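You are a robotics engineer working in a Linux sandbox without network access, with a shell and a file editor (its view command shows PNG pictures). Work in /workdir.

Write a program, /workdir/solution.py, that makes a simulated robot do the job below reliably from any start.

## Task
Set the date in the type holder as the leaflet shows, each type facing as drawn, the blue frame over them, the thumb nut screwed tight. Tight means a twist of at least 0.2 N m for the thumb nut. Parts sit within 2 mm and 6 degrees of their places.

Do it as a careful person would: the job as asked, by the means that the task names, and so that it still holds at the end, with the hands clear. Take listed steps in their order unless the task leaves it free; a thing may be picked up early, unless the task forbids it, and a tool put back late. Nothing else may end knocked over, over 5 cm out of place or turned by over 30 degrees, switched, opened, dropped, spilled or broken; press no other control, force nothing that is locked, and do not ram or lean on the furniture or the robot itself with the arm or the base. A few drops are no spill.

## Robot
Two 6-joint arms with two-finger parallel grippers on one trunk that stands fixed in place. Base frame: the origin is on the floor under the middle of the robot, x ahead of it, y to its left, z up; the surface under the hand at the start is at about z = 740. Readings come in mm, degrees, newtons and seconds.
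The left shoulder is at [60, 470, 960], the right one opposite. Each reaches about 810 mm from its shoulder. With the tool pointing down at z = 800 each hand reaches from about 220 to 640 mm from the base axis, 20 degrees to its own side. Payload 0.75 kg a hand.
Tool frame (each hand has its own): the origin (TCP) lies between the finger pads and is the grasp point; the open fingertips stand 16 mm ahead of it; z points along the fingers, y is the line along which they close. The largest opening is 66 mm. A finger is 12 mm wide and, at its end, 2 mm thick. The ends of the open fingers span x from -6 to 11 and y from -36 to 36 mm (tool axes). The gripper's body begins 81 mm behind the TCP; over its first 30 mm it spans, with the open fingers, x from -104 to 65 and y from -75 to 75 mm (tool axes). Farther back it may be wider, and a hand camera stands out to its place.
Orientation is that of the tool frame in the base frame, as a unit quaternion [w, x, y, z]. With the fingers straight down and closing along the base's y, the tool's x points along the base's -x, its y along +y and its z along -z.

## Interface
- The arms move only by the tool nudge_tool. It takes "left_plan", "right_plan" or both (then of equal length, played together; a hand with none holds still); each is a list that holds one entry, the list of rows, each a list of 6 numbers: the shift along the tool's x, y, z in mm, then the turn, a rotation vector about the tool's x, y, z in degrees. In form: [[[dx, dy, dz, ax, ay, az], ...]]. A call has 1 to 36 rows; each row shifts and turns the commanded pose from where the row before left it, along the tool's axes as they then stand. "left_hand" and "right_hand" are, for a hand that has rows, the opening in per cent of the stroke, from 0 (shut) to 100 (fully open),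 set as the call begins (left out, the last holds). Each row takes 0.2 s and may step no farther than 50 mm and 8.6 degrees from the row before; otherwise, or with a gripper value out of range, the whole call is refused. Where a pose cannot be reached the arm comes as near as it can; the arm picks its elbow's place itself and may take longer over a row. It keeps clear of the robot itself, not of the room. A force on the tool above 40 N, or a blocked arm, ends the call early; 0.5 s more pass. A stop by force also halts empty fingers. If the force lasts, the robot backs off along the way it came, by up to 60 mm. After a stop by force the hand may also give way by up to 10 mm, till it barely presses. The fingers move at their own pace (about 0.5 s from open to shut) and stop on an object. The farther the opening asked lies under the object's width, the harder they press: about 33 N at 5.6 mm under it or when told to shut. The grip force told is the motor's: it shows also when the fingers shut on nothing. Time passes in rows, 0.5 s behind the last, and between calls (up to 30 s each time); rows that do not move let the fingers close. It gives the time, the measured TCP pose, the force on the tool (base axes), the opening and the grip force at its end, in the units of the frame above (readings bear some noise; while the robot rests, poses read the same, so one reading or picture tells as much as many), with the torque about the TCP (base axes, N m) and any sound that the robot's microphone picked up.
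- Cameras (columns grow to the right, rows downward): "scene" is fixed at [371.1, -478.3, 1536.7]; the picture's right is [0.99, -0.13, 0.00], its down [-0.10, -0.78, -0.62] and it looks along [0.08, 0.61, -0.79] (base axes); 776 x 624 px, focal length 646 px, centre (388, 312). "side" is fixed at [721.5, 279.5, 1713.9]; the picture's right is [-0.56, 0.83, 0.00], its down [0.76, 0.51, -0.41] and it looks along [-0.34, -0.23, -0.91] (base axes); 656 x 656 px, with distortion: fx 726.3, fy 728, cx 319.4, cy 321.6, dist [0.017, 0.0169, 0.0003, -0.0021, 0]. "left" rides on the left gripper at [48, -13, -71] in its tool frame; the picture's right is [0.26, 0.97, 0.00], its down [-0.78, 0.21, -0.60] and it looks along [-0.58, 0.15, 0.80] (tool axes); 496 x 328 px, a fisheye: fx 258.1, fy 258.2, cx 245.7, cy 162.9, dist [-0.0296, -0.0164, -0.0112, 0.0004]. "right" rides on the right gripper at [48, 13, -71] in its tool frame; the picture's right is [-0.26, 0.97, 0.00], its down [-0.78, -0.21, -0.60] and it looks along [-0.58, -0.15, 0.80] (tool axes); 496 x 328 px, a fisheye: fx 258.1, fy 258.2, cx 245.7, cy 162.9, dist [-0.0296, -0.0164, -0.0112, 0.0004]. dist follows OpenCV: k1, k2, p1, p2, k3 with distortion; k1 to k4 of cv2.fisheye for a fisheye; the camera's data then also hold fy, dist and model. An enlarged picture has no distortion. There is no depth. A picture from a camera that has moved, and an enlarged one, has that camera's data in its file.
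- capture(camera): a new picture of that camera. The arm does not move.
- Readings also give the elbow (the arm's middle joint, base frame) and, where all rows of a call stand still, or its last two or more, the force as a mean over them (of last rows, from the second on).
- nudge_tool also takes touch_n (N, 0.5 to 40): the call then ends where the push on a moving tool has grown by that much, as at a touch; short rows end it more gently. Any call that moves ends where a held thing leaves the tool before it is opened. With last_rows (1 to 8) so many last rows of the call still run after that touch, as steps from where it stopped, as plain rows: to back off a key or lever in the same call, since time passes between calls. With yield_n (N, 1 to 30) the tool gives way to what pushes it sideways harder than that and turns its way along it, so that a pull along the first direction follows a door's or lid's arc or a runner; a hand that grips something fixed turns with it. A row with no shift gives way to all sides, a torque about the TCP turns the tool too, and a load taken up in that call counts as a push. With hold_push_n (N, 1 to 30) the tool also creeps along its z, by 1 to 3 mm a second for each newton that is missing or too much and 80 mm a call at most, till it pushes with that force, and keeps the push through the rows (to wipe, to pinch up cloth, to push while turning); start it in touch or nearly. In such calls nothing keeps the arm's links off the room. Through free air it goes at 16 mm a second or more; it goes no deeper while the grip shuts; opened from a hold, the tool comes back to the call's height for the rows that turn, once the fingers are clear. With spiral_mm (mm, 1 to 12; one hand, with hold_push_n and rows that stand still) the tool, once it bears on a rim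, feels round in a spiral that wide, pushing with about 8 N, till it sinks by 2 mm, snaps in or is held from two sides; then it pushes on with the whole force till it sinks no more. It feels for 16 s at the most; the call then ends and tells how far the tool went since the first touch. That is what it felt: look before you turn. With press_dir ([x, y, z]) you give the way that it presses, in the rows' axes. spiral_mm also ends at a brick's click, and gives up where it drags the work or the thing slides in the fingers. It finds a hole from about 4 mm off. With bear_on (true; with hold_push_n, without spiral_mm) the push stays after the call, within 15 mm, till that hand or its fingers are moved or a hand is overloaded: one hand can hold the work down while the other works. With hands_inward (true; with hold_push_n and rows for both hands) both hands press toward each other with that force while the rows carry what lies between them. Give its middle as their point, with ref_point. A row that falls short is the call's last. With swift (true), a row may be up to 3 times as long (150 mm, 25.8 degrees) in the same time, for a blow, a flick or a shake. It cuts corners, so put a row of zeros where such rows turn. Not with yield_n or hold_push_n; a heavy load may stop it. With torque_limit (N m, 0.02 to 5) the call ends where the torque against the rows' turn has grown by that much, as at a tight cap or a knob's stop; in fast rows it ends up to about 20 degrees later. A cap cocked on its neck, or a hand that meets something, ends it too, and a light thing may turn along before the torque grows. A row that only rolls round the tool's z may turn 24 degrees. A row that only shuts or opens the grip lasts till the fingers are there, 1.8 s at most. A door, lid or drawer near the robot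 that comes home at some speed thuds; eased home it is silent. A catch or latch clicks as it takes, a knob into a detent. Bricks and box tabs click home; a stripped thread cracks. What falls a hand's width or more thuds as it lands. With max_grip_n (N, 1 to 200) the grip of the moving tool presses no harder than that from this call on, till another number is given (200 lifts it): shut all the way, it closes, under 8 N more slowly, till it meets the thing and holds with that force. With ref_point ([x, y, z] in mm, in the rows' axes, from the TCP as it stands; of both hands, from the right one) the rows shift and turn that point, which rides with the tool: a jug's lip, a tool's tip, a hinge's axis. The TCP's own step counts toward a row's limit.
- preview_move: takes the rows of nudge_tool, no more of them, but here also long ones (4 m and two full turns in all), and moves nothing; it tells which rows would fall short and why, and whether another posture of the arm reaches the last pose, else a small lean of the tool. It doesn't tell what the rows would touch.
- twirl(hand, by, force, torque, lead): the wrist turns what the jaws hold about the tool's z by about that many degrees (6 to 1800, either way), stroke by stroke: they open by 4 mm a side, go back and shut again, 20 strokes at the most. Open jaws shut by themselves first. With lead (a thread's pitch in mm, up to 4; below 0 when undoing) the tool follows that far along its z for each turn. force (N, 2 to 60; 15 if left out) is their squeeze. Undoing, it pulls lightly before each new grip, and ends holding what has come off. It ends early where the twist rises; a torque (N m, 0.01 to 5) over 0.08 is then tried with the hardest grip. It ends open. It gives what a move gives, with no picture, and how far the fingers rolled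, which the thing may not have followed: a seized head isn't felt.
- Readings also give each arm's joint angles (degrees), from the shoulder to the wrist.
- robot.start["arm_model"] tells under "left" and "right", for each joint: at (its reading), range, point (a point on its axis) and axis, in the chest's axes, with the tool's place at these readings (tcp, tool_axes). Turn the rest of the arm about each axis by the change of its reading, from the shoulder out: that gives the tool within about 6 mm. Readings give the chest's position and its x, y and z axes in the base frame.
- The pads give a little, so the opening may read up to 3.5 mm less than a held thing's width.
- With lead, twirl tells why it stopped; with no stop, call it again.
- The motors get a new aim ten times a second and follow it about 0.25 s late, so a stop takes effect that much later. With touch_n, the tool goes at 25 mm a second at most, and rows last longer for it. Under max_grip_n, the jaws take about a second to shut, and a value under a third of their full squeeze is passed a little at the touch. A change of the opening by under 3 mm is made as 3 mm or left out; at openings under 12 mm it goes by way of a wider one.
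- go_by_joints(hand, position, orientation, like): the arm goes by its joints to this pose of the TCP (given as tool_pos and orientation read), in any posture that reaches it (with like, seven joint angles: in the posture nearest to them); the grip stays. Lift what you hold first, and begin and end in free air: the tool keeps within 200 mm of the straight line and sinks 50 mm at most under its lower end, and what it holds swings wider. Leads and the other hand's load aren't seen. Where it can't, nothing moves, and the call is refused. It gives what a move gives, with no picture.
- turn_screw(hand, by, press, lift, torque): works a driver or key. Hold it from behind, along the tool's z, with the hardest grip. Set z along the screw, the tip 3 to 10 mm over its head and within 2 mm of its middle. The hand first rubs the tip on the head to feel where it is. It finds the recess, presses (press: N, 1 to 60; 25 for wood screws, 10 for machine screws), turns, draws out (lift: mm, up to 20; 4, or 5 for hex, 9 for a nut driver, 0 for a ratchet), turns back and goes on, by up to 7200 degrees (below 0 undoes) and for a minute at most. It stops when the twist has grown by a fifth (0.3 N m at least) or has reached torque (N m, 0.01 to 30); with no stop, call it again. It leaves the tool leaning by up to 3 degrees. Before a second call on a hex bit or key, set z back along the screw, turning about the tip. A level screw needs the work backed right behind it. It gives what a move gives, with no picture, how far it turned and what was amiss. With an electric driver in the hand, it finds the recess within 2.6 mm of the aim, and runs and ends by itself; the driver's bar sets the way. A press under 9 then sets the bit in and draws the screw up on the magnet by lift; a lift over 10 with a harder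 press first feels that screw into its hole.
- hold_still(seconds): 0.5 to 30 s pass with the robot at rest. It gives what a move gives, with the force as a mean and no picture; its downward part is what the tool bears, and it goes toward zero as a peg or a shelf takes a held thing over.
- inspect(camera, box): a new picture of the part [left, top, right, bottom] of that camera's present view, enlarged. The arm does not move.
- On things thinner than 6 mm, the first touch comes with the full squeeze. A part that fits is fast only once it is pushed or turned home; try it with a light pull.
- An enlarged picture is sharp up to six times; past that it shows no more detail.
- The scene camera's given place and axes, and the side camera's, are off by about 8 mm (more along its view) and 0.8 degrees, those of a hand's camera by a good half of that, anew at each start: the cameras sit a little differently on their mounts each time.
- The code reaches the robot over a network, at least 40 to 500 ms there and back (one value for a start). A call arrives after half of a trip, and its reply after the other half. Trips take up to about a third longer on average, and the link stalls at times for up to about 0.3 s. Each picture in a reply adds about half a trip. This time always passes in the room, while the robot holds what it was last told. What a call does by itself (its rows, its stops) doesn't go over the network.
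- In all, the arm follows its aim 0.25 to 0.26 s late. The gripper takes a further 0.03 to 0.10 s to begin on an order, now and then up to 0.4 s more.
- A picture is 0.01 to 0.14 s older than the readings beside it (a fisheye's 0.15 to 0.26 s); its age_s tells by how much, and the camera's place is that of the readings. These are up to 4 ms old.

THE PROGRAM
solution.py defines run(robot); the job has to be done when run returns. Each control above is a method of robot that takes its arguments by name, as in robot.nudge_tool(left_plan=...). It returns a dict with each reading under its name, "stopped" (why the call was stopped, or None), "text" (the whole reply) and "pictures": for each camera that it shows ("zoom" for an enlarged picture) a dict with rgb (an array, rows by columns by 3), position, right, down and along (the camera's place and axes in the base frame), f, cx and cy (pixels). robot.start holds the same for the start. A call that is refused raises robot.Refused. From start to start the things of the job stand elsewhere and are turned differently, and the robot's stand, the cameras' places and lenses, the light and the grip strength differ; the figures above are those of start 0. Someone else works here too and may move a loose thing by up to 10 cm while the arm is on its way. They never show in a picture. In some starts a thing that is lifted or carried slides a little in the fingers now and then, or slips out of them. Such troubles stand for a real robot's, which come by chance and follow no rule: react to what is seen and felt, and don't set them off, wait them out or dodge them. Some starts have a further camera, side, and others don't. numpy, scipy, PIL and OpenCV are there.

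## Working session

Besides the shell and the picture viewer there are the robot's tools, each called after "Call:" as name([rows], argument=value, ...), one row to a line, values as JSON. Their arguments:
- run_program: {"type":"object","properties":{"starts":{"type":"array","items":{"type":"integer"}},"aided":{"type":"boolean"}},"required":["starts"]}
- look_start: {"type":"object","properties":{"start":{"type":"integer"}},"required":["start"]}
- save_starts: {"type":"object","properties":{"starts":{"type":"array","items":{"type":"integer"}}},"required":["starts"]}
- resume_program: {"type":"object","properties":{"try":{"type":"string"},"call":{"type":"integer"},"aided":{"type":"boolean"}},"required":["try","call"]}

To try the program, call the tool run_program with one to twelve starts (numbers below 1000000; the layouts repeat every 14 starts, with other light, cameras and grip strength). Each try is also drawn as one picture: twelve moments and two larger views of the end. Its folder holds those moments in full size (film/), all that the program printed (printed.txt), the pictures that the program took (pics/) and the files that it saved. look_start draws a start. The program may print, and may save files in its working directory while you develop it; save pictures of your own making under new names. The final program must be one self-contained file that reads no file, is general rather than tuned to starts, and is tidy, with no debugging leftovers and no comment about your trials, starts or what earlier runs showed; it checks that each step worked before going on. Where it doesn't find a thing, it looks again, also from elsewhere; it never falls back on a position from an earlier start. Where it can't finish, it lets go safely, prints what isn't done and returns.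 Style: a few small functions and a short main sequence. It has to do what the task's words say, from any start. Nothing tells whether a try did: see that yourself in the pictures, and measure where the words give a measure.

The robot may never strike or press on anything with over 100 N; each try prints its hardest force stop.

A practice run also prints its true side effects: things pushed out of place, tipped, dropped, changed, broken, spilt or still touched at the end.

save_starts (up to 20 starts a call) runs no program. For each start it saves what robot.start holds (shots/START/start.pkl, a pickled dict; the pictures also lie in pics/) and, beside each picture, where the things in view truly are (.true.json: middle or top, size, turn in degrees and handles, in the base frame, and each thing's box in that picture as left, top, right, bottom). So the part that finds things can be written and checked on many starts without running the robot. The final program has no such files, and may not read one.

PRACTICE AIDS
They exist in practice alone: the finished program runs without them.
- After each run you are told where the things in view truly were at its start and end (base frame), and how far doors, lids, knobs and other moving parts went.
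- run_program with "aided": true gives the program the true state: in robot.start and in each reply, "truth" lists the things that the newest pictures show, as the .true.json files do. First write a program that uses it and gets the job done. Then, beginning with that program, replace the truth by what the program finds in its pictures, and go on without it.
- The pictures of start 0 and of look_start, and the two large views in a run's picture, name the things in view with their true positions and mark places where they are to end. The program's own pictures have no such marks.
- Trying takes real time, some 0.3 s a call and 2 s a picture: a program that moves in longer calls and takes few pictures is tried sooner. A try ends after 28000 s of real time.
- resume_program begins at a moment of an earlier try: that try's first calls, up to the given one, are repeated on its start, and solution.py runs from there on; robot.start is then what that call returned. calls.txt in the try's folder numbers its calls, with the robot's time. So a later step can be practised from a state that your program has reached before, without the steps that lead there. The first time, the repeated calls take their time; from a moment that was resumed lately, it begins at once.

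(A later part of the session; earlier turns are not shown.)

```bash
cd /workdir/dev; cat p0*.py 2>/dev/null; cat p1_geom.py
```

```text
"""Sets the date 27.12 K in the type holder, lays the blue frame over it and tightens the thumb nut.

Lengths are in mm and angles in degrees; poses are 4 x 4 matrices in the base frame. The fixed cameras
find the parts roughly. Each grasp and each fit is steered by the hand's camera, which matches the
parts' edges to the shapes below. Parts that lie badly or far away are first set down in a better place.
"""
import functools
import itertools
from typing import NamedTuple

import cv2
import numpy as np
from scipy.spatial import ConvexHull
from scipy.spatial.transform import Rotation

TABLE, REACH_Y = 740.0, 440.0  # the table's height; how far to each side the job's things are put
UP = np.array([0.0, 0.0, 1.0])
# The leaflet's types in the order of its steps: the glyph and its pocket's place along the holder.
DATE = (("2", 44.5), ("7", 26.0), ("1", -1.05), ("2", -19.6), ("K", -44.6))
POCKET_FLOOR, POCKET_RIM, FRAME_SEAT, NUT_SEAT, STUD_TOP, STUD_X = 11.8, 21.0, 24.5, 29.5, 41.3, 88.0


class Failed(Exception):
    """A step did not work; the message says which."""


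# ---------------------------------------------------------------- poses

def turn(x=0.0, y=0.0, z=0.0):
    T = np.eye(4)
    T[:3, :3] = Rotation.from_rotvec([x, y, z], degrees=True).as_matrix()
    return T


def shift(x=0.0, y=0.0, z=0.0):
    T = np.eye(4)
    T[:3, 3] = x, y, z
    return T


def as_pose(v):
    return shift(*v[:3]) @ turn(*v[3:])


def as_vector(T):
    return np.r_[T[:3, 3], Rotation.from_matrix(T[:3, :3]).as_rotvec(degrees=True)]


def carry(T, points):
    """Points (n x 3) moved by a pose, or by each of many poses."""
    return np.asarray(points, float) @ np.swapaxes(T[..., :3, :3], -1, -2) + T[..., None, :3, 3]


def placed(T, point):
    """The pose T with its origin put at a point."""
    return shift(*(point - T[:3, 3])) @ T


def swing(a, b):
    """The shortest turn that takes direction a to direction b."""
    axis = np.cross(a, b)
    return turn(*unit(axis) * np.degrees(np.arctan2(norm(axis), np.dot(a, b))))


def apart(A, B):
    """The distance and the angle between two poses."""
    v = as_vector(inv(A) @ B)
    return norm(v[:3]), norm(v[3:])


def norm(v):
    return np.linalg.norm(v, axis=-1)


def unit(v):
    return v / (norm(v)[..., None] + 1e-12)


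inv = np.linalg.inv


# ---------------------------------------------------------------- shapes of the things

def line(*points):
    return list(zip(points, points[1:]))


def rectangle(x0, x1, y0, y1, z):
    return line((x0, y0, z), (x1, y0, z), (x1, y1, z), (x0, y1, z), (x0, y0, z))


def box_edges(x0, x1, y0, y1, z0, z1):
    posts = [((x, y, z0), (x, y, z1)) for x in (x0, x1) for y in (y0, y1)]
    return rectangle(x0, x1, y0, y1, z0) + rectangle(x0, x1, y0, y1, z1) + posts


def box(x0, x1, y0, y1, z0, z1):
    return np.array(list(itertools.product((x0, x1), (y0, y1), (z0, z1))), float)


def arc(x, y, radius, start=0, end=360, steps=16):
    angles = np.radians(np.linspace(start, end, steps + 1))
    return list(zip(x + radius * np.cos(angles), y + radius * np.sin(angles)))


def ring(x, z, radius, steps=16):
    return [(u, v, z) for u, v in arc(x, 0, radius, steps=steps)]


def along(edges, spacing):
    """Points along straight edges, and the edges' directions there."""
    points, ways = [], []
    for a, b in np.array(edges, float):
        n = max(1, round(norm(b - a) / spacing))
        points += [a + (b - a) * (k + 0.5) / n for k in range(n)]
        ways += [unit(b - a)] * n
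    return np.array(points), np.array(ways)


class Shape:
    """Edges that show in pictures, round rods whose outline shows, and convex solids that hide both."""

    def __init__(self, edges, solids, spacing, rods=(), twins=(np.eye(4),)):
        self.points, self.ways = along(edges, spacing)
        self.edges, self.spacing, self.rods, self.twins = np.array(edges, float), spacing, rods, twins
        self.solids = [np.array(s, float) for s in solids]
        self.faces = [np.unique(ConvexHull(s).equations.round(5), axis=0) for s in self.solids]
        self.corners = np.vstack(self.solids)
        self.low, self.high = self.corners.min(0), self.corners.max(0)
        self.middle, self.radius = (self.low + self.high) / 2, norm(self.high - self.low) / 2
        struts = {tuple(sorted(map(tuple, s[list(pair)]))) for s in self.solids for face in ConvexHull(s).simplices
                  for pair in itertools.combinations(face, 2)}
        self.skin = np.unique(np.vstack([self.corners, along(list(struts), 14 if self.radius < 200 else 100)[0]]), axis=0)

    def distance(self, points):
        """Roughly how far points lie outside the solids."""
        return np.min([(points @ faces[:, :3].T + faces[:, 3]).max(-1) for faces in self.faces], axis=0)

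    def hides(self, points, eye):
        hidden = np.zeros(len(points), bool)
        for faces in self.faces:
            start = points @ faces[:, :3].T + faces[:, 3] + 0.25
            slope = (eye - points) @ faces[:, :3].T + 1e-9
            enter = np.where(slope < 0, -start / slope, 0).max(1)
            leave = np.where(slope > 0, -start / slope, 1).min(1)
            hidden |= np.maximum(enter, 0) < np.minimum(leave, 1)
        return hidden

    def seen_from(self, eye):
        """Points on the edges that show from a place, and the edges' directions there."""
        points, ways = self.points, self.ways
        for a, b, radius in self.rods:
            a, b = np.array(a, float), np.array(b, float)
            side = unit(np.cross(b - a, eye - a)) * radius
            p, w = along([(a + side, b + side), (a - side, b - side)], self.spacing)
            points, ways = np.vstack([points, p]), np.vstack([ways, w])
        shown = ~self.hides(points, eye)
        return points[shown], ways[shown]


def holder_shape():
    """The handle points along -x and the front, with the label, faces -y."""
    dot = (10.3, 14.55, -8.9, -4.2, 20.9, 40.6)
    edges = box_edges(*dot) + box_edges(-104, 104, -24.1, 24.1, 0, 24.5)[8:] + rectangle(-104, 104, -24.1, 24.1, 0)
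    solids = [box(*dot), box(-104, 104, -24.1, 24.1, 0, POCKET_FLOOR), box(-169, -112, -7, 7, 5, 20)]
    for s in (1, -1):
        edges += rectangle(72.4 * s, 104 * s, -24.1, 24.1, 24.5)
        edges += [((-72.4, y * s, 21), (72.4, y * s, 21)) for y in (16, 24.1)]
        solids += [box(72.4 * s, 104 * s, -24.1, 24.1, 0, 24.5), box(-72.4, 72.4, 16 * s, 24.1 * s, 0, 21)]
    for x0, x1 in ((-71, -54.4), (-34.85, -29.35), (8.7, 16.2), (54.3, 71)):
        edges += rectangle(x0, x1, -14.55, 14.55, 20.9)
        solids.append(box(x0, x1, -14.55, 14.55, 0, 20.9))
    edges += line(*ring(STUD_X, STUD_TOP, 3.1, 10)) + line(*ring(-STUD_X, 36.2, 2.1, 8))
    solids += [box(85.5, 90.5, -2.5, 2.5, 24, 41), box(-90.5, -85.5, -2.5, 2.5, 24, 35)]
    rods = [((STUD_X, 0, 26), (STUD_X, 0, 39), 4), ((-STUD_X, 0, 26), (-STUD_X, 0, 32), 4),
            ((-120, 0, 12.7), (-160, 0, 12.7), 10.55)]
    return Shape(edges, solids, 2.5, rods)


def type_shape():
    foot, head = (-8, 8, -14, 14, 0, 12.7), (-7.85, 7.85, -9.95, 9.95, 12.7, 28.9)
    return Shape(box_edges(*foot) + box_edges(*head)[4:], [box(*foot), box(*head[:4], 12, 28.9)], 1.5)


def frame_shape():
    edges = []
    for z, s in itertools.product((0, 5), (1, -1)):
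        edges += [((-98, 21 * s, z), (98, 21 * s, z)), ((104 * s, -15, z), (104 * s, 15, z)),
                  ((-55, 11.1 * s, z), (55, 11.1 * s, z)), ((55 * s, -11.1, z), (55 * s, 11.1, z))]
    edges += line(*ring(STUD_X, 5, 4.6, 12)) + line(*ring(-STUD_X, 5, 4.6, 12))
    solids = [b for s in (1, -1) for b in (box(55 * s, 104 * s, -21, 21, 0, 5), box(-104, 104, 11.1 * s, 21 * s, 0, 5))]
    return Shape(edges, solids, 2.5, twins=(np.eye(4), turn(z=180)))


def nut_shape():
    angles = np.radians(np.arange(0, 361, 5))
    radii, edges = 14 - 1.3 * np.abs(np.cos(6 * angles)) ** 1.5, []
    for rim, face in ((1, 0), (11, 12)):
        edges += line(*[(r * np.cos(a), r * np.sin(a), rim) for r, a in zip(radii, angles)]) + line(*ring(0, face, 4.25, 20))
    twins = [turn(z=z) for z in range(0, 360, 30)]
    return Shape(edges, [ring(0, 0, 12.9, 12) + ring(0, 12, 12.9, 12)], 1.2, [((0, 0, 2), (0, 0, 10), 13.8)], twins)


def slab_shape(length, width, height):
    """A wooden block. Its solid is a little lower, as the fingertips may come down to it."""
    x, y = length / 2, width / 2
    return Shape(box_edges(-x, x, -y, y, 0, height), [box(-x, x, -y, y, 0, height - 2.5)], 4)


@functools.cache
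def finger_shape(gap):
    """Both fingers in the tool's frame, with the edges of their outline as the hand's camera sees it."""
    edges, solids = [], []
    for s in (1, -1):
        def at(x, y, z):
            return x, s * (gap / 2 + y), z
        edges += line(at(-16.9, 3.86, -24), at(-3, 0, 16), at(6.95, 0, 16)) + line(at(6.95, 1.76, 16), at(13.05, 15.05, -14))
        solids.append([at(-3, 0, 16), at(6.95, 0, 16), at(-3, 1.76, 16), at(6.95, 1.76, 16),
                       at(-23, 5.5, -42), at(30, 5.5, -42), at(-13, 27.5, -42), at(18.8, 27.5, -42)])
    return Shape(edges, solids, 1.0)


@functools.cache
def hand_shape(gap):
    """The fingers, their carriers, the camera and the gripper's body."""
    carriers = [box(-32, 32, s * gap / 2, s * (gap / 2 + 44), -81, -42) for s in (1, -1)]
    body = [box(28, 70, -36, 36, -110, -62), box(-108, 60, -78, 78, -200, -78)]
    return Shape([((0, 0, 0), (0, 0, 1))], finger_shape(gap).solids + carriers + body, 1.0)


HOLDER, TYPE, FRAME, NUT = holder_shape(), type_shape(), frame_shape(), nut_shape()
BOARD, REST = slab_shape(180, 110, 8), slab_shape(160, 60, 16)

# The middle lines of the mirrored glyphs on a type's face.
GLYPHS = {
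    "1": [[(3, 4), (-0.8, 7), (-0.8, -7)]],
    "2": [arc(0, 3.3, 4, 10, 215) + [(4.1, -7.1), (-4.1, -7.1)]],
    "3": [arc(0, 3.6, 3.5, 30, 270) + arc(0, -3.3, 3.8, 90, 325)],
    "5": [[(-4, 7.1), (3.3, 7.1)] + arc(0.3, -2.8, 4.3, 40, 320)],
    "7": [[(4, 7.1), (-4.4, 7.1), (1, -6.9)]],
    "K": [[(3.9, 7), (3.9, -7.1)], [(3.9, -1.6), (-4.4, 6.8)], [(0.8, 1), (-4.4, -7.1)]],
}


class Thing:
    def __init__(self, shape, pose, glyph=None):
        self.shape, self.pose, self.glyph = shape, pose, glyph

    @property
    def middle(self):
        return carry(self.pose, [self.shape.middle])[0]

    def hides(self, points, eye):
        back = inv(self.pose)
        return self.shape.hides(carry(back, points), carry(back, [eye])[0])


class Step(NamedTuple):
    name: str
    shape: Shape
    glyph: str
    seat: np.ndarray  # the part's pose in the holder's frame; the nut's as it comes to rest on the stud's end


STEPS = [Step("type " + glyph, TYPE, glyph, shift(x, 0, POCKET_FLOOR)) for glyph, x in DATE]
STEPS += [Step("frame", FRAME, None, shift(z=FRAME_SEAT)), Step("thumb nut", NUT, None, shift(STUD_X, 0, STUD_TOP))]
STAND = Thing(Shape([((0, 0, 0), (0, 0, 1))], [box(-300, 208, -700, 700, 0, 840)], 1.0), np.eye(4))  # the robot's own


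@functools.cache
def assembly(done):
    """The holder with the parts of that many steps in it."""
    parts = [(HOLDER, np.eye(4))] + [(step.shape, step.seat) for step in STEPS[:done] if step.shape is not NUT]
    edges = np.vstack([carry(pose, shape.edges) for shape, pose in parts])
    return Shape(edges, [carry(pose, solid) for shape, pose in parts for solid in shape.solids], 2.0, HOLDER.rods)


def clearance(shape, poses, things, floor=TABLE):
    """Roughly how far a shape at each of these poses stays from the things and above the floor, up to 30 mm."""
    least = np.minimum(carry(poses, shape.corners)[..., 2].min(1) - floor + 2.5, 30)
    for thing in [STAND, *things]:
        relative = inv(thing.pose) @ poses
        near = shape.distance(carry(inv(relative), [thing.shape.middle])[:, 0]) < thing.shape.radius + least
        if near.any():
            ours = thing.shape.distance(carry(relative[near], shape.skin)).min(1)
            theirs = shape.distance(carry(inv(relative[near]), thing.shape.skin)).min(1)
            least[near] = np.min([least[near], ours, theirs], axis=0)
    return least
```

```bash
cd /workdir/dev; cat p2_vision.py
```

```text
# ---------------------------------------------------------------- pictures

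class Picture:
    """A picture with its camera's pose (x to the right, y down, z along the view)."""

    def __init__(self, data, pose=None):
        self.rgb, self.f = data["rgb"], float(data["f"])
        self.focal = np.array([self.f, data.get("fy", self.f)])
        self.centre = np.array([data["cx"], data["cy"]]) - 0.5
        self.size = np.array(self.rgb.shape[1::-1])
        self.fisheye, self.dist = data.get("model") == "fisheye", np.array(data.get("dist", np.zeros(5)), float)
        if pose is None:
            axes = Rotation.from_matrix(np.array([data["right"], data["down"], data["along"]]).T)
            pose = as_pose(np.r_[data["position"], axes.as_rotvec(degrees=True)])
        self.pose = pose
        self.tone = cv2.GaussianBlur(np.sqrt(self.rgb.astype(np.float32) * 255), (0, 0), 0.8)

    @property
    def eye(self):
        return self.pose[:3, 3]

    def pixels(self, points):
        X = (points - self.eye) @ self.pose[:3, :3]
        side, k = norm(X[..., :2]) + 1e-9, self.dist
        if self.fisheye:
            a = np.minimum(np.arctan2(side, X[..., 2]), 1.3)
            r = a * (1 + k[0] * a ** 2 + k[1] * a ** 4 + k[2] * a ** 6 + k[3] * a ** 8)
        else:
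            r = np.minimum(side / np.maximum(X[..., 2], 1e-3), 5)
            r = r * (1 + k[0] * np.minimum(r, 1) ** 2 + k[1] * np.minimum(r, 1) ** 4)
        return X[..., :2] * (r / side)[..., None] * self.focal + self.centre

    def ray(self, pixel):
        way = unit(np.r_[(pixel - self.centre) / self.focal, 1])
        for _ in range(30):
            miss = (pixel - self.pixels(self.eye + self.pose[:3, :3] @ way)) / self.focal
            way = unit(way + np.r_[miss, 0] * 0.8)
        return self.pose[:3, :3] @ way

    def on_level(self, pixel, z):
        ray = self.ray(pixel)
        return self.eye + ray * (z - self.eye[2]) / min(ray[2], -1e-3)

    def shows(self, pixels, border=4):
        return ((pixels > border) & (pixels < self.size - border - 1)).all(-1)

    def scale(self, point):
        """Pixels for each mm at a point."""
        return self.f / norm(point - self.eye)


def sample(image, pixels):
    """The image's values at an array (rows x columns x 2) of pixels."""
    pixels = pixels.astype(np.float32)
    return cv2.remap(image, pixels[..., 0], pixels[..., 1], cv2.INTER_CUBIC, borderMode=cv2.BORDER_REPLICATE)


def outline(picture, shape, pose, blockers=()):
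    """The shape's edge points that should show in the picture, their pixels and the edges' normals there."""
    points, ways = shape.seen_from(carry(inv(pose), [picture.eye])[0])
    world = carry(pose, points)
    pixels = picture.pixels(world)
    tangent = picture.pixels(world + 0.1 * ways @ pose[:3, :3].T) - pixels
    keep = picture.shows(pixels) & (norm(tangent) > 0.015 * picture.scale(world))
    for thing in blockers:
        keep[keep] = ~thing.hides(world[keep], picture.eye)
    return points[keep], pixels[keep], unit(tangent[keep])[:, ::-1] * [-1, 1]


def nearest_edges(picture, pixels, normals, reach):
    """How far along each normal the picture has a clear edge (nan for none)."""
    step = max(0.5, reach / 16)
    offsets = np.arange(-reach - step, reach + 1.5 * step, step)
    lines = pixels[:, None] + offsets[:, None] * normals[:, None]
    profile = sum(sample(picture.tone, lines + k * normals[:, None, ::-1] * [-1, 1]) for k in (-1.5, 0, 1.5)) / 3
    slope = norm(profile[:, 2:] - profile[:, :-2]) / (2 * step)
    before, peak, after, offsets = slope[:, :-2], slope[:, 1:-1], slope[:, 2:], offsets[2:-2]
    merit = np.sqrt(peak) * np.exp(-1.5 * (offsets / reach) ** 2) * ((peak >= before) & (peak > after) & (peak > 2.5))
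    best = np.arange(len(pixels)), merit.argmax(1)
    fine = (before - after)[best] / (2 * np.minimum((before - 2 * peak + after)[best], -1e-6))
    return np.where(merit[best] > 0, offsets[best[1]] + step * np.clip(fine, -1, 1), np.nan)


def fit_edges(pictures, shape, pose, blockers=(), reach=8.0, trust=(30, 30, 30, 10, 10, 10)):
    """Moves the shape till its edges lie on those of the pictures, searching that many pixels wide at first.

    trust tells how far the given pose may be off. Returns the pose and the share of the edges that were found.
    """
    first, found = pose, 0.0
    for width in np.r_[np.geomspace(reach, 2.5, 6), 2.0, 2.0]:
        rows, misses, count = [], [], 0
        for picture in pictures:
            points, pixels, normals = outline(picture, shape, pose, blockers)
            if len(points) < 5:
                continue
            miss = nearest_edges(picture, pixels, normals, width)
            moved = picture.pixels(carry(pose @ NUDGES, points)) - pixels
            rows.append((moved * normals).sum(2).T[np.isfinite(miss)] / 0.01)
            misses.append(miss[np.isfinite(miss)])
            count += len(points)
        if count < 20:
            return first, 0.0
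        J, miss = np.vstack(rows), np.concatenate(misses)
        stiff, step = 1 / np.square(trust), np.zeros(6)
        for _ in range(6):
            weight = 1 / (1 + ((miss - J @ step) / (0.25 * width)) ** 2)
            step = np.linalg.solve((J.T * weight) @ J + np.diag(stiff),
                                   (J.T * weight) @ miss - stiff * as_vector(inv(first) @ pose))
        pose, found = pose @ as_pose(step), np.sum(np.abs(miss - J @ step) < 1.3) / count
    return pose, found


NUDGES = np.array([as_pose(v) for v in 0.01 * np.eye(6)])


def edge_maps(picture, shrink, pad):
    """For each of eight directions, where the shrunken picture has an edge across it."""
    small = cv2.resize(picture.tone, None, fx=1 / shrink, fy=1 / shrink, interpolation=cv2.INTER_AREA)
    gx, gy = cv2.Sobel(small, -1, 1, 0) / 8, cv2.Sobel(small, -1, 0, 1) / 8
    maps = []
    for a in np.arange(8) * np.pi / 8:
        across, slant = norm(gx * np.cos(a) + gy * np.sin(a)), norm(gy * np.cos(a) - gx * np.sin(a))
        edge = np.clip(across - 2 * slant, 0, 8).astype(np.float32)
        maps.append(np.pad(cv2.GaussianBlur(edge, (0, 0), 1.2) - cv2.GaussianBlur(edge, (0, 0), 6), pad))
    return np.array(maps)


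def slide_onto_edges(picture, shape, poses, span, blockers=(), keep=3):
    """Slides each pose up to span mm across the view; returns those that then match the picture's edges best."""
    middle = carry(poses[0], [shape.middle])[0]
    shrink = float(np.clip(picture.scale(middle) * 0.6, 1, 8))
    n = int(span * picture.scale(middle) / shrink) + 1
    maps, ranked = edge_maps(picture, shrink, n), []
    for pose in poses:
        points, pixels, normals = (a[::2] for a in outline(picture, shape, pose, blockers))
        if len(points) < 10:
            continue
        bins = np.round(np.arctan2(normals[:, 1], normals[:, 0]) * 8 / np.pi).astype(int) % 8
        cells = np.minimum(((pixels + 0.5) / shrink).astype(int), np.array(maps.shape[:0:-1]) - 2 * n - 1)
        score = sum(maps[k, v:v + 2 * n + 1, u:u + 2 * n + 1] for k, (u, v) in zip(bins, cells))
        v, u = np.unravel_index(score.argmax(), score.shape)
        ranked.append((score[v, u] / np.sqrt(len(points)), pose, points, pixels + shrink * np.array([u - n, v - n])))
    ranked.sort(key=lambda entry: -entry[0])
    return [pose_for_pixels(picture, *entry[1:]) for entry in ranked[:keep]], shrink


def pose_for_pixels(picture, pose, points, pixels):
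    """The pose near the given one that puts the points at those pixels."""
    for _ in range(3):
        now = picture.pixels(carry(pose, points))
        J = (picture.pixels(carry(pose @ NUDGES, points)) - now).reshape(6, -1).T / 0.01
        pose = pose @ as_pose(np.linalg.solve(J.T @ J + np.diag([0.01] * 3 + [5.0] * 3), J.T @ (pixels - now).ravel()))
    return pose


def locate(picture, shape, pose, span, blockers=()):
    """Finds a shape within about span mm and a few degrees of a pose; returns as fit_edges does."""
    middle = carry(pose, [shape.middle])[0]
    depths, twists = np.arange(-0.7, 0.71, 0.35) * span, np.arange(-6, 7, 2) if shape.radius > 50 else (0,)
    poses = [shift(*unit(middle - picture.eye) * d) @ placed(turn(z=a) @ pose, pose[:3, 3]) for d in depths for a in twists]
    starts, shrink = slide_onto_edges(picture, shape, poses, span, blockers)
    fits = [fit_edges([picture], shape, start, blockers, 3 * shrink + 2) for start in starts]
    return max(fits, key=lambda fit: fit[1], default=(pose, 0.0))


def glyph_template(strokes):
    image = np.zeros((76, 56), np.float32)
    cv2.polylines(image, [np.round(np.array(s) * 4 + [27.5, 37.5]).astype(np.int32) for s in strokes], False, 1.0, 10)
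    return cv2.GaussianBlur(image, (0, 0), 1.5)


TEMPLATES = {glyph: glyph_template(strokes) for glyph, strokes in GLYPHS.items()}


def read_glyph(picture, pose, blockers=()):
    """The glyph on a type (None if it can't be read), and its pose turned so that the glyph stands along +y."""
    x, y = np.meshgrid((np.arange(56) - 27.5) / 4, (np.arange(76) - 37.5) / 4)
    face = carry(pose, np.c_[x.ravel(), y.ravel(), np.full(x.size, 29.8)])
    pixels = picture.pixels(face)
    if unit(picture.eye - face.mean(0)) @ pose[:3, 2] < 0.3 or not picture.shows(pixels, 0).all():
        return None, pose
    shown = np.ones(x.size, bool)
    for thing in blockers:
        shown &= ~thing.hides(face, picture.eye)
    if shown.mean() < 0.7:
        return None, pose
    dark = -sample(picture.tone[..., 0], pixels.reshape(76, 56, 2)).ravel()[shown]
    matches = sorted(((np.corrcoef(dark, template.ravel()[::way][shown])[0, 1], glyph, way)
                      for glyph, template in TEMPLATES.items() for way in (1, -1)), reverse=True)
    match, glyph, way = matches[0]
    if not match > max(0.6, matches[1][0] + 0.06):
        return None, pose
    return glyph, pose @ turn(z=90 - 90 * way)
```

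```bash
cd /workdir/dev; cat p3_arm.py
```

```text
# ---------------------------------------------------------------- the arms

SHOULDER = {"left": np.array([60.0, 470.0, 960.0]), "right": np.array([60.0, -470.0, 960.0])}
UPPER_ARM, ARM_BEND, FOREARM, HAND = 305.9, 11.31, 300.0, 199.8
LOWEST_ELBOW = (302.0, 48.0)  # out from the shoulder and above it
JOINT_LOW, JOINT_HIGH = np.array([-174, -103, 12, -173, 5, -174]), np.array([174, 70, 176, 173, 125, 174])
STICTION = np.array([0.27, 0.65, 0.35, 0.05, 0.0, 0.35])  # how far a motor's aim must lead before its joint moves
LEARNING = np.array([0.3, 0.4, 0.3, 0.1, 0.1, 0.2])  # the share of a joint's miss that is taken to last
STROKE, TIP = 66.0, 16.0


def tool_pose(side, q):
    """The tool's pose for six joint angles: swivel, shoulder, elbow, roll, pitch, roll."""
    upper = shift(*SHOULDER[side]) @ turn(z=q[0]) @ turn(y=q[1] + ARM_BEND) @ shift(z=UPPER_ARM)
    fore = upper @ turn(y=q[2] - ARM_BEND) @ shift(z=FOREARM)
    return fore @ turn(z=q[3]) @ turn(y=q[4]) @ turn(z=q[5]) @ shift(z=HAND)


def joints(side, T):
    """The joint angles for one tool pose or many. A pose too far away gives the stretched arm."""
    x, y, z = np.moveaxis(T[..., :3, 3] - HAND * T[..., :3, 2] - SHOULDER[side], -1, 0)
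    d = np.clip(np.sqrt(x * x + y * y + z * z), 20, UPPER_ARM + FOREARM - 0.01)
    swivel = np.arctan2(y, x)
    upper = np.arctan2(np.hypot(x, y), z) - np.arccos((UPPER_ARM ** 2 + d * d - FOREARM ** 2) / (2 * UPPER_ARM * d))
    elbow = np.arccos((d * d - UPPER_ARM ** 2 - FOREARM ** 2) / (2 * UPPER_ARM * FOREARM))
    fore = Rotation.from_euler("ZY", np.stack([swivel, upper + elbow], -1).reshape(-1, 2)).as_matrix()
    M = np.swapaxes(fore, 1, 2).reshape(*x.shape, 3, 3) @ T[..., :3, :3]
    wrist = (np.arctan2(M[..., 1, 2], M[..., 0, 2]), np.arccos(np.clip(M[..., 2, 2], -1, 1)),
             np.arctan2(M[..., 2, 1], -M[..., 2, 0]))
    return np.degrees(np.stack([swivel, upper, elbow, *wrist], -1)) + [0, -ARM_BEND, ARM_BEND, 0, 0, 0]


def leeway(side, T):
    """By how many degrees the joints keep within their range at these poses, and by how many mm the wrist in reach."""
    q = joints(side, T)
    spare = np.minimum(q - JOINT_LOW, JOINT_HIGH - q)
    wrist = T[..., :3, 3] - HAND * T[..., :3, 2] - SHOULDER[side]
    reach = FOREARM - np.hypot(norm(wrist[..., :2]) - LOWEST_ELBOW[0], wrist[..., 2] - LOWEST_ELBOW[1])
    return np.minimum(spare[..., [0, 2, 3, 4, 5]].min(-1), reach)


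class Arm:
    """One arm with its hand and camera. It moves by the readings and corrects them by what it sees."""

    def __init__(self, robot, side):
        self.robot, self.side, self.reply = robot, side, robot.start
        self.twist, self.offset = np.eye(4), np.zeros(3)  # take the tool's pose as read to the true one
        self.drift = np.zeros(6)  # how far the joints come to rest off their aim, beyond the usual sag
        self.aim = None  # the commanded pose, while it is known
        self.load = None  # the thing in the fingers, with its pose in the tool's frame
        self.wide = Picture(robot.start["pictures"][side])
        self.mount = self.given_mount = inv(self.reading) @ self.wide.pose
        self.calibrated = False

    @property
    def reading(self):
        w, x, y, z = self.reply[self.side + "_orientation"]
        return as_pose(np.r_[self.reply[self.side + "_tool_pos"], Rotation.from_quat([x, y, z, w]).as_rotvec(degrees=True)])

    def believed(self, reading):
        return placed(self.twist @ reading, reading[:3, 3] + self.offset)

    @property
    def pose(self):
        return self.believed(self.reading)

    @property
    def q(self):
        return joints(self.side, self.reading)

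    @property
    def gap(self):
        return self.reply[self.side + "_finger_gap"]

    @property
    def fingers(self):
        return Thing(finger_shape(round(self.gap)), self.pose)

    def joints_for(self, pose):
        q = joints(self.side, placed(inv(self.twist) @ pose, pose[:3, 3] - self.offset))
        return np.clip(q, JOINT_LOW, JOINT_HIGH)

    def sag(self, q):
        reach = np.sin(np.radians([q[1] + ARM_BEND, q[1] + q[2]]))
        return self.drift + [0, 0.75 * reach[0] + 0.55 * reach[1], 0.52 * reach[1], 0, 0, 0]

    def send(self, rows, **options):
        """Runs rows of steps along the tool's axes."""
        for k in range(0, len(rows), 36):
            self.reply = self.robot.nudge_tool(**{self.side + "_plan": [rows[k:k + 36]]}, **options)
            if self.reply["stopped"]:
                self.aim = None
                raise Failed(f"the {self.side} arm was stopped: {self.reply['stopped']}")

    def command(self, path, **options):
        """Sends the motors' aim through a list of joint angles."""
        if self.aim is None:
            self.regain_aim()
        poses, rows = [self.aim] + [tool_pose(self.side, q) for q in path], []
        for a, b in zip(poses, poses[1:]):
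            step = as_vector(inv(a) @ b)
            n = int(max(norm(step[:3]) / 45, norm(step[3:]) / 8)) + 1
            rows += [as_vector(inv(as_pose(step * k / n)) @ as_pose(step * (k + 1) / n)).tolist() for k in range(n)]
        self.send(rows, **options)
        self.aim = poses[-1]

    def regain_aim(self):
        """Makes the commanded pose a known one again."""
        q = self.q - self.sag(self.q)
        aim = tool_pose(self.side, q)
        x, y, z, w = Rotation.from_matrix(aim[:3, :3]).as_quat().tolist()
        like = np.insert(q * ([-1, 1, 1, -1, 1, -1] if self.side == "left" else 1), 2, 0).tolist()
        self.reply = self.robot.go_by_joints(hand=self.side, position=aim[:3, 3].tolist(), orientation=[w, x, y, z], like=like)
        self.aim = aim

    def follow(self, path, learn=True, **options):
        """Brings the joints themselves through a list of angles, leading each by its sag and its stiction."""
        steps = np.diff([self.q] + path, axis=0)
        moving = np.abs(steps.sum(0)) > 0.04
        lead = np.where(moving, np.sign(steps[len(steps) // 2:].sum(0)) * STICTION, 0)
        self.command([q + lead - self.sag(q) for q in path], **options)
        if learn:
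            self.drift = np.clip(self.drift + LEARNING * np.clip(self.q - path[-1], -0.6, 0.6) * moving, -1.5, 1.5)

    def relax(self):
        """Stops pressing on what the hand has met."""
        self.command([self.q - self.sag(self.q)])

    def travel(self, pose, things):
        """Moves through free air by the joints, on the lowest arch that keeps clear of the things."""
        start, end = self.q, self.joints_for(pose)
        n = int(max(apart(self.pose, pose)[0] / 22, np.abs(end - start).max() / 5)) + 3
        share = (1 - np.cos(np.linspace(0, np.pi, n + 1)))[:, None] / 2
        middle, paths = tool_pose(self.side, (start + end) / 2), []
        inward = unit((SHOULDER[self.side] - middle[:3, 3]) * [1, 1, 0])
        for up, back in ((0, 0), (25, 10), (50, 30), (90, 70), (120, 140)):
            arch = joints(self.side, shift(*(up * UP + back * inward)) @ middle) - (start + end) / 2
            path = start + (end - start) * share + arch * np.sin(np.pi * share)
            room = self.room(np.array([self.believed(tool_pose(self.side, q)) for q in path]), things)
            paths.append((min(room.min(), min(room[0], room[-1], 28) - 2), -up, list(path[1:])))
        self.follow(max(paths)[2])

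    def room(self, poses, things):
        """How far the hand and its load stay from the things at these poses."""
        room = clearance(hand_shape(round(self.gap)), poses, things)
        return np.minimum(room, clearance(self.load.shape, poses @ self.load.pose, things)) if self.load else room

    def glide(self, pose, pace=8.0, **options):
        """Moves on a straight line."""
        start = self.pose
        step = as_vector(inv(start) @ pose)
        n = int(max(norm(step[:3]) / pace, norm(step[3:]) / 4)) + 1
        self.follow([self.joints_for(start @ as_pose(step * (k + 1) / n)) for k in range(n)], **options)

    def settle(self, pose, within, point=(0, 0, TIP), tries=7):
        """Moves to a pose till a point of the tool is that near its place. The wrist alone does the last bit."""
        for _ in range(tries):
            now = self.pose
            miss = carry(pose, [point])[0] - carry(now, [point])[0]
            if norm(miss[:2]) < within and abs(miss[2]) < within + 0.7 and apart(now, pose)[1] < 0.7 + within:
                return True
            wrist = carry(now, [(0, 0, -HAND)])[0]
            aimed = swing(pose[:3, :3] @ np.add(point, (0, 0, HAND)), carry(pose, [point])[0] - wrist) @ pose
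            aimed = placed(aimed, wrist) @ shift(z=HAND)
            short = carry(aimed, [point])[0] - carry(pose, [point])[0]
            if apart(aimed, pose)[1] < 0.6 and norm(short[:2]) < within / 2 and abs(short[2]) < within + 0.7:
                self.follow([self.joints_for(aimed)])
            else:
                self.glide(pose)
        return False

    def grip(self, gap):
        """Opens or shuts the fingers where the hand is."""
        self.send([[0.0] * 6] * 5, **{self.side + "_hand": float(np.clip(100 * gap / STROKE, 0, 100))})

    def look(self, point=None, radius=None):
        """The hand camera's whole view, or that within a radius of a point, enlarged."""
        self.wide.pose = self.pose @ self.mount
        if point is None:
            return Picture(self.robot.capture(camera=self.side)["pictures"][self.side], self.wide.pose)
        return enlarge(self.robot, self.side, self.wide, point, radius)

    def calibrate(self):
        """Finds how the camera sits on its mount from the open fingertips in its picture."""
        self.mount, open_fingers = self.given_mount, finger_shape.__wrapped__(self.gap)
        open_fingers.faces = []
        picture = self.look(carry(self.pose, [(0, 0, 8)])[0], 48)
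        poses = [shift(*picture.pose[:3, 2] * d) @ self.pose for d in range(-15, 16, 3)]
        starts, shrink = slide_onto_edges(picture, open_fingers, poses, 16)
        starts = [placed(self.pose, carry(start, [(0, 0, TIP)])[0]) @ shift(z=-TIP) for start in starts]
        seen, found = max((fit_edges([picture], open_fingers, start, (), 3 * shrink + 2, (30, 30, 30, 0.1, 0.1, 0.1))
                           for start in starts), key=lambda fit: fit[1], default=(None, 0))
        if found > 0.7:
            self.mount, self.calibrated = inv(seen) @ picture.pose, True
        return found

    def register(self, seen, known):
        """Corrects the tool's pose, given that a thing at a known pose was seen at another."""
        true = known @ inv(seen) @ self.pose
        self.twist, self.offset = placed(true @ inv(self.reading), np.zeros(3)), true[:3, 3] - self.reading[:3, 3]


def enlarge(robot, camera, wide, point, radius):
    """An enlarged picture of what a camera shows within a radius of a point."""
    half = np.clip(radius * wide.scale(point), wide.size[0] / 14, wide.size[1] / 2 - 1)
    middle = np.clip(wide.pixels(point), half, wide.size - half)
    corners = np.r_[middle - half, middle + half].round().astype(int).tolist()
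    return Picture(robot.inspect(camera=camera, box=corners)["pictures"]["zoom"], wide.pose)
```

```bash
cd /workdir/dev; cat p5_plan.py; cat p6_work.py
```

```text
# ---------------------------------------------------------------- grasps and plans

class Grasp(NamedTuple):
    tool: np.ndarray  # the tool's pose in the thing's frame
    width: float
    opening: int
    price: float


class Plan(NamedTuple):
    side: str
    grasp: Grasp
    target: np.ndarray
    price: float


def grasps_at(point, yaws, tilts, depth, width, price=0, skew=0, cant=0):
    """Grasps whose fingertips reach a depth past a point, tilted about the line along which they close.

    For the sake of reach they may also be skewed about the upright or canted toward one finger.
    """
    return [Grasp(shift(*point) @ turn(z=yaw + skew) @ turn(y=180 + tilt) @ turn(x=cant) @ shift(-1, 0, depth - TIP),
                  width, round(width + 15 + abs(skew) / 3.5), price) for yaw in yaws for tilt in tilts]


def type_grasps():
    grasps = grasps_at((0, 0, 22), (0, 180), UPRIGHT, 5.3, 19.3) + grasps_at((0, 0, 22), (0, 180), LEANING, 2, 19.3)
    grasps += grasps_at((0, 0, 16), (90, 270), UPRIGHT + LEANING, 3, 15.4, 2)
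    for skew, (yaw, width) in itertools.product((13, -13, 27, -27), ((0, 19.3), (90, 15.1))):
        grasps += grasps_at((0, 0, 23.5), (yaw, yaw + 180), (40, -40, 50, -50), 6, width, 30 + abs(skew), skew)
    return grasps


def frame_grasps():
    """The fingertips come down to the frame's underside."""
    grasps = []
    for x, tilt, cant in itertools.product((0, 15, -15, 30, -30), (*UPRIGHT, 30, -30), (0, 2.5, -2.5)):
        height = 5 * np.sin(np.radians(abs(tilt))) + 21 * np.sin(np.radians(abs(cant)))
        grasps += grasps_at((x, 0, height), (0, 180), [tilt], 0, 41.4, abs(x) + abs(tilt) / 2 + 6 * abs(cant), cant=cant)
    return grasps


UPRIGHT, LEANING = [0, 10, -10, 20, -20], [s * tilt for s in (1, -1) for tilt in range(30, 141, 10)]
GRASPS = {
    TYPE: type_grasps(),
    FRAME: frame_grasps(),
    NUT: grasps_at((0, 0, 6), range(0, 360, 30), UPRIGHT + LEANING, 2.5, 27),
    HOLDER: [g for x in (0, 30, -30, 60, -60, 90, -90) for g in grasps_at((x, 0, 12), (0, 180), range(-50, 51, 10), 3, 47.6, abs(x) / 3)],
}
CARRY, STAND_OFF = 62.0, 55.0  # how high things are carried; from how far the hand first looks at them


def lean(tools):
    return np.degrees(np.arccos(np.clip(-tools[..., 2, 2], -1, 1)))


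def strain(side, tools):
    """A price for holding the tool at each pose and just above it; infinite where the arm can't."""
    spare = np.minimum(leeway(side, tools), leeway(side, shift(z=CARRY) @ tools) + 6)
    return np.where((spare > 8) & (lean(tools) < 56), 1.5 * np.maximum(24 - spare, 0) + 0.3 * lean(tools), np.inf)


def crowding(tool, gap, things):
    """A price for how near the open hand comes to things on its way in and out; infinite where it would touch."""
    room = clearance(hand_shape(round(gap)), np.array([tool @ shift(z=-back) for back in (0, 25, STAND_OFF)]), things).min()
    return 4 * max(9 - room, 0) if room > 2 else np.inf


def cheapest(plans):
    return sorted((plan for plan in plans if plan.price < np.inf), key=lambda plan: plan.price)


def takes(thing, others):
    """The ways to take a thing, cheapest first."""
    plans, grasps = [], GRASPS.get(thing.shape, GRASPS[HOLDER])
    tools = thing.pose @ np.array([grasp.tool for grasp in grasps])
    for side in SHOULDER:
        plans += [Plan(side, grasp, None, price + grasp.price + crowding(tool, grasp.opening, others))
                  for grasp, tool, price in zip(grasps, tools, strain(side, tools)) if price < np.inf]
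    return cheapest(plans)


def fittings(shape, seat, others):
    """The ways to fit a part at its seat, cheapest first. The nut needs an upright hand."""
    plans, most = [], 1 if shape is NUT else 21
    for side, grasp, twin in itertools.product(SHOULDER, GRASPS[shape], shape.twins):
        tool = seat @ twin @ grasp.tool
        if lean(tool) < most and grasp.width > 18 and strain(side, tool) < np.inf:
            price = strain(side, tool) + 0.7 * lean(tool) + (shape is NUT) * (abs(joints(side, tool)[5]) / 15 + 30 * abs(tool[:3, 0] @ seat[:3, 1]))
            plans.append(Plan(side, grasp, seat @ twin, price + crowding(tool, grasp.width + 8, others)))
    return cheapest(plans)


def direct_plan(ways_in, ways_out):
    """The cheapest way to take a part and fit it with the same grasp, if there is one."""
    plans = [b._replace(price=a.price + b.price) for a in ways_in for b in ways_out if a.side == b.side and a.grasp is b.grasp]
    return min(plans, key=lambda plan: plan.price, default=None)


def staging_plan(thing, ways_in, ways_out, others, spots):
    """The cheapest way to set a part down upright on one of the free spots, best where it can be fitted from."""
    turns = np.array([turn(z=a) for a in range(0, 360, 20)])
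    poses = (np.array([shift(x, y, TABLE) for x, y, _ in spots])[:, None] @ turns).reshape(-1, 4, 4)
    places = np.repeat(spots[:, 2] + 0.03 * norm(spots[:, :2] - thing.middle[:2]), len(turns))
    # A spot from which the part can only be moved on once more is the last resort.
    onward = list({(way.side, id(way.grasp)): way for way in ways_out[::-1]}.values())[-12:]
    onward += [Plan(side, GRASPS[thing.shape][0], None, 150) for side in SHOULDER]
    nexts = np.array([strain(way.side, poses @ way.grasp.tool) + way.price + way.grasp.price for way in onward])
    useful = nexts.min(0) < np.inf
    poses, places, nexts, ways_in = poses[useful], places[useful], nexts[:, useful], ways_in[:40]
    prices = np.array([way.price + strain(way.side, poses @ way.grasp.tool) for way in ways_in]) + places + nexts.min(0)
    best = Plan(None, None, None, np.inf)
    for i, k in zip(*np.unravel_index(np.argsort(prices, axis=None)[:400], prices.shape)):
        if prices[i, k] >= best.price - 3:
            break
        way, then = ways_in[i], onward[nexts[:, k].argmin()]
        price = prices[i, k] + sum(crowding(poses[k] @ w.grasp.tool, w.grasp.opening + 10, others) for w in (way, then))
        if price < best.price and clearance(thing.shape, poses[k:k + 1], others, 0)[0] > 12:
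            best = way._replace(target=poses[k], price=price)
    return best if best.side else None


def between(A, B, steps):
    """Poses from A to B, both included, with the origin on a straight line."""
    twist = as_vector(B @ inv(A))[3:]
    return np.array([placed(turn(*twist * k) @ A, A[:3, 3] + (B - A)[:3, 3] * k) for k in np.linspace(0, 1, steps + 1)])


def drag_plan(holder, steps, sides, others):
    """The cheapest way to drag the holder to where these sides can do the next step, best also the later ones."""
    moves = np.array(list(itertools.product(range(-195, 61, 15), range(-165, 166, 15), range(-60, 61, 12))))
    poses = np.array([placed(turn(z=a) @ holder.pose, holder.pose[:3, 3] + (x, y, 0)) for x, y, a in moves])
    prices = 0.12 * norm(moves[:, :2]) + 0.2 * np.abs(moves[:, 2])
    for k, step in enumerate(steps):
        tools = [poses @ step.seat @ turn(z=a) @ GRASPS[step.shape][0].tool for a in (0, 180)]
        price = np.min([strain(side, tool) for side in (SHOULDER if k else sides) for tool in tools], axis=0)
        prices += np.minimum(price, 40) if k else 2 * price
    prices[np.abs(carry(poses, HOLDER.corners)[..., 1]).max(1) > REACH_Y] = np.inf
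    ways, plans = takes(holder, others)[:12], []
    berth = min(12, clearance(HOLDER, holder.pose[None], others, 0)[0] - 1)
    for k in np.argsort(prices)[:1500]:
        if prices[k] == np.inf or len(plans) > 40:
            break
        if clearance(HOLDER, poses[k:k + 1], others, 0)[0] > 14:
            path = between(holder.pose, poses[k], 12)
            if clearance(HOLDER, path, others, 0).min() > berth:
                plans += cheapest(way._replace(target=poses[k], price=way.price + prices[k] + strain(way.side, path @ way.grasp.tool).max()
                                               + max(crowding(pose @ way.grasp.tool, STROKE, others) for pose in path[4::4])) for way in ways)
    return min(plans, key=lambda plan: plan.price, default=None)


# ---------------------------------------------------------------- handling the parts

def sight(arm, thing, others, span, point, radius):
    """Finds a resting thing and the load in the hand camera's picture, and corrects the arm by it."""
    picture = arm.look(point, radius)
    blockers = [arm.fingers] + ([find_load(arm, picture)] if arm.load else [])
    pose, found = locate(picture, thing.shape, thing.pose, span, blockers + others)
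    note("sight", thing.shape, found, arm, picture, pose, blockers)
    if found < 0.6 or apart(pose, thing.pose)[1] > 13:
        raise Failed("a part is not where it was")
    arm.register(pose, thing.pose)


def find_load(arm, picture):
    """Measures how the load lies in the fingers; returns it with its pose in the room."""
    shape, expected = arm.load.shape, arm.pose @ arm.load.pose
    pose, found = fit_edges([picture], shape, expected, [arm.fingers], 6)
    if found < 0.8:
        poses = [arm.pose @ shift(z=8) @ turn(y=a) @ shift(z=d - 8) @ arm.load.pose for a in range(-24, 25, 6) for d in (-4, 0, 4)]
        starts, shrink = slide_onto_edges(picture, shape, poses, 8, [arm.fingers], 4)
        fits = [fit_edges([picture], shape, start, [arm.fingers], 3 * shrink + 2) for start in starts]
        pose, found = max([(pose, found)] + fits, key=lambda fit: fit[1])
    note("load", shape, found, arm, picture, pose, [arm.fingers])
    if found < 0.55:
        raise Failed("the part is not in the fingers as it should be")
    arm.load.pose = inv(arm.pose) @ pose
    return Thing(shape, pose)


def take(arm, thing, plan, others):
    """Brings the open fingers round a thing, looking at it on the way, and shuts them."""
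    tool = thing.pose @ plan.grasp.tool
    point, radius = carry(tool, [(0, 0, 10)])[0], min(thing.shape.radius, 70)
    arm.grip(plan.grasp.opening + 8)
    arm.travel(shift(z=15) @ tool @ shift(z=-STAND_OFF), others + [thing])
    sight(arm, thing, others, 30, point, radius + 35)
    arm.glide(tool @ shift(z=-26))
    sight(arm, thing, others, 7, point, radius + 10)
    arm.grip(plan.grasp.opening)
    arm.settle(tool @ shift(z=-22), 1.5)
    arm.glide(tool @ shift(z=-3), 5)
    sight(arm, thing, others, 4, point, radius + 8)
    arm.settle(tool, 0.8, tries=5)
    arm.grip(0)
    note("grip", arm.gap, plan.grasp.width, as_vector(inv(tool) @ arm.pose))
    if not plan.grasp.width - 2 < arm.gap < plan.grasp.opening - 13:
        raise Failed("the fingers did not close on the part as planned")
    held = inv(arm.pose) @ thing.pose
    arm.load = Thing(thing.shape, placed(inv(plan.grasp.tool), held[:3, 3] * [1, 0, 1] + inv(plan.grasp.tool)[:3, 3] * [0, 1, 0]), thing.glyph)


def lift(arm):
    """Raises the load to the height at which it is carried."""
    lowest = carry(arm.pose @ arm.load.pose, arm.load.shape.corners)[:, 2].min()
    arm.glide(shift(z=max(TABLE + CARRY - lowest, 5)) @ arm.pose)


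def lower(arm, pose):
    """Lowers the load slowly toward a pose; returns where its origin came to rest."""
    path = between(arm.pose, pose @ inv(arm.load.pose), int(apart(arm.pose @ arm.load.pose, pose)[0] / 2.5) + 1)
    arm.follow([arm.joints_for(tool) for tool in path[1:]], learn=False)
    return (arm.pose @ arm.load.pose)[:3, 3]


def let_go(arm, extra):
    """Opens the fingers a little and draws them back."""
    arm.relax()
    arm.grip(arm.gap + extra)
    arm.load = None
    arm.glide(arm.pose @ shift(z=-30), 6)


def set_down(arm, pose, others):
    """Carries the load to a pose on the table and leaves it there."""
    arm.travel(shift(z=CARRY) @ pose @ inv(arm.load.pose), others)
    find_load(arm, arm.look(carry(arm.pose, [(0, 0, 14)])[0], min(arm.load.shape.radius, 70) + 8))
    arm.settle(shift(z=16) @ pose @ inv(arm.load.pose), 2.0, tries=3)
    for depth in (7, 14, 21, 28):
        above = lower(arm, shift(z=-depth) @ pose)[2] - pose[2, 3]
        note("set down", depth, above)
        if above > 4.5 - depth:
            break
    let_go(arm, 15)
    arm.glide(shift(z=35) @ arm.pose)


def hover(arm, holder, seat, height, within, span=4):
    """Steers the load, by sight, to a height above its seat in the holder."""
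    goal = shift(z=height) @ seat
    for _ in range(4):
        before = arm.pose @ arm.load.pose
        sight(arm, holder, [], span, seat[:3, 3] + UP * (10 + height / 2), (75 if arm.load.shape is FRAME else 46) + span)
        miss = as_vector(inv(goal) @ arm.pose @ arm.load.pose)
        arm.settle(goal @ inv(arm.load.pose), within, arm.load.pose[:3, 3], 5)
        note("hover", height, miss, as_vector(inv(goal) @ arm.pose @ arm.load.pose))
        if span < 10 and norm(miss[:3]) < 4 * within + 1 and norm(miss[3:]) < 2 * within + 1:
            return
        span = 4
    raise Failed("the hand did not come to rest over the holder")


def press_home(arm, seat):
    """Lowers the load into its seat step by step, shifting it aside where it catches. Tells whether it got there."""
    miss, aside = (arm.pose @ arm.load.pose)[:3, 3] - seat[:3, 3], np.zeros(2)
    for _ in range(9):
        before, miss = miss, lower(arm, shift(*aside, max(miss[2] - 7.5, -5)) @ seat) - seat[:3, 3]
        caught = miss[2] > before[2] - 2.5
        note("press", miss, aside, as_vector(inv(seat) @ arm.pose @ arm.load.pose)[3:])
        if miss[2] < (4 if caught else 1):
            return True
        if caught:
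            aside = np.clip(0.6 * aside - miss[:2], -2.5, 2.5)
    return False


def fit(arm, holder, seat, others):
    """Carries the load to the holder and lowers it into its seat."""
    entry = {TYPE: 14, FRAME: 21, NUT: 4}[arm.load.shape]
    arm.travel(shift(z=entry + 34) @ seat @ inv(arm.load.pose), others)
    hover(arm, holder, seat, entry + 22, 1.3, 30)
    for _ in range(3):
        hover(arm, holder, seat, entry, 0.7)
        if press_home(arm, seat):
            return
        arm.glide(shift(z=entry + 3) @ seat @ inv(arm.load.pose), 4)
    raise Failed("the part did not go into its seat")
```

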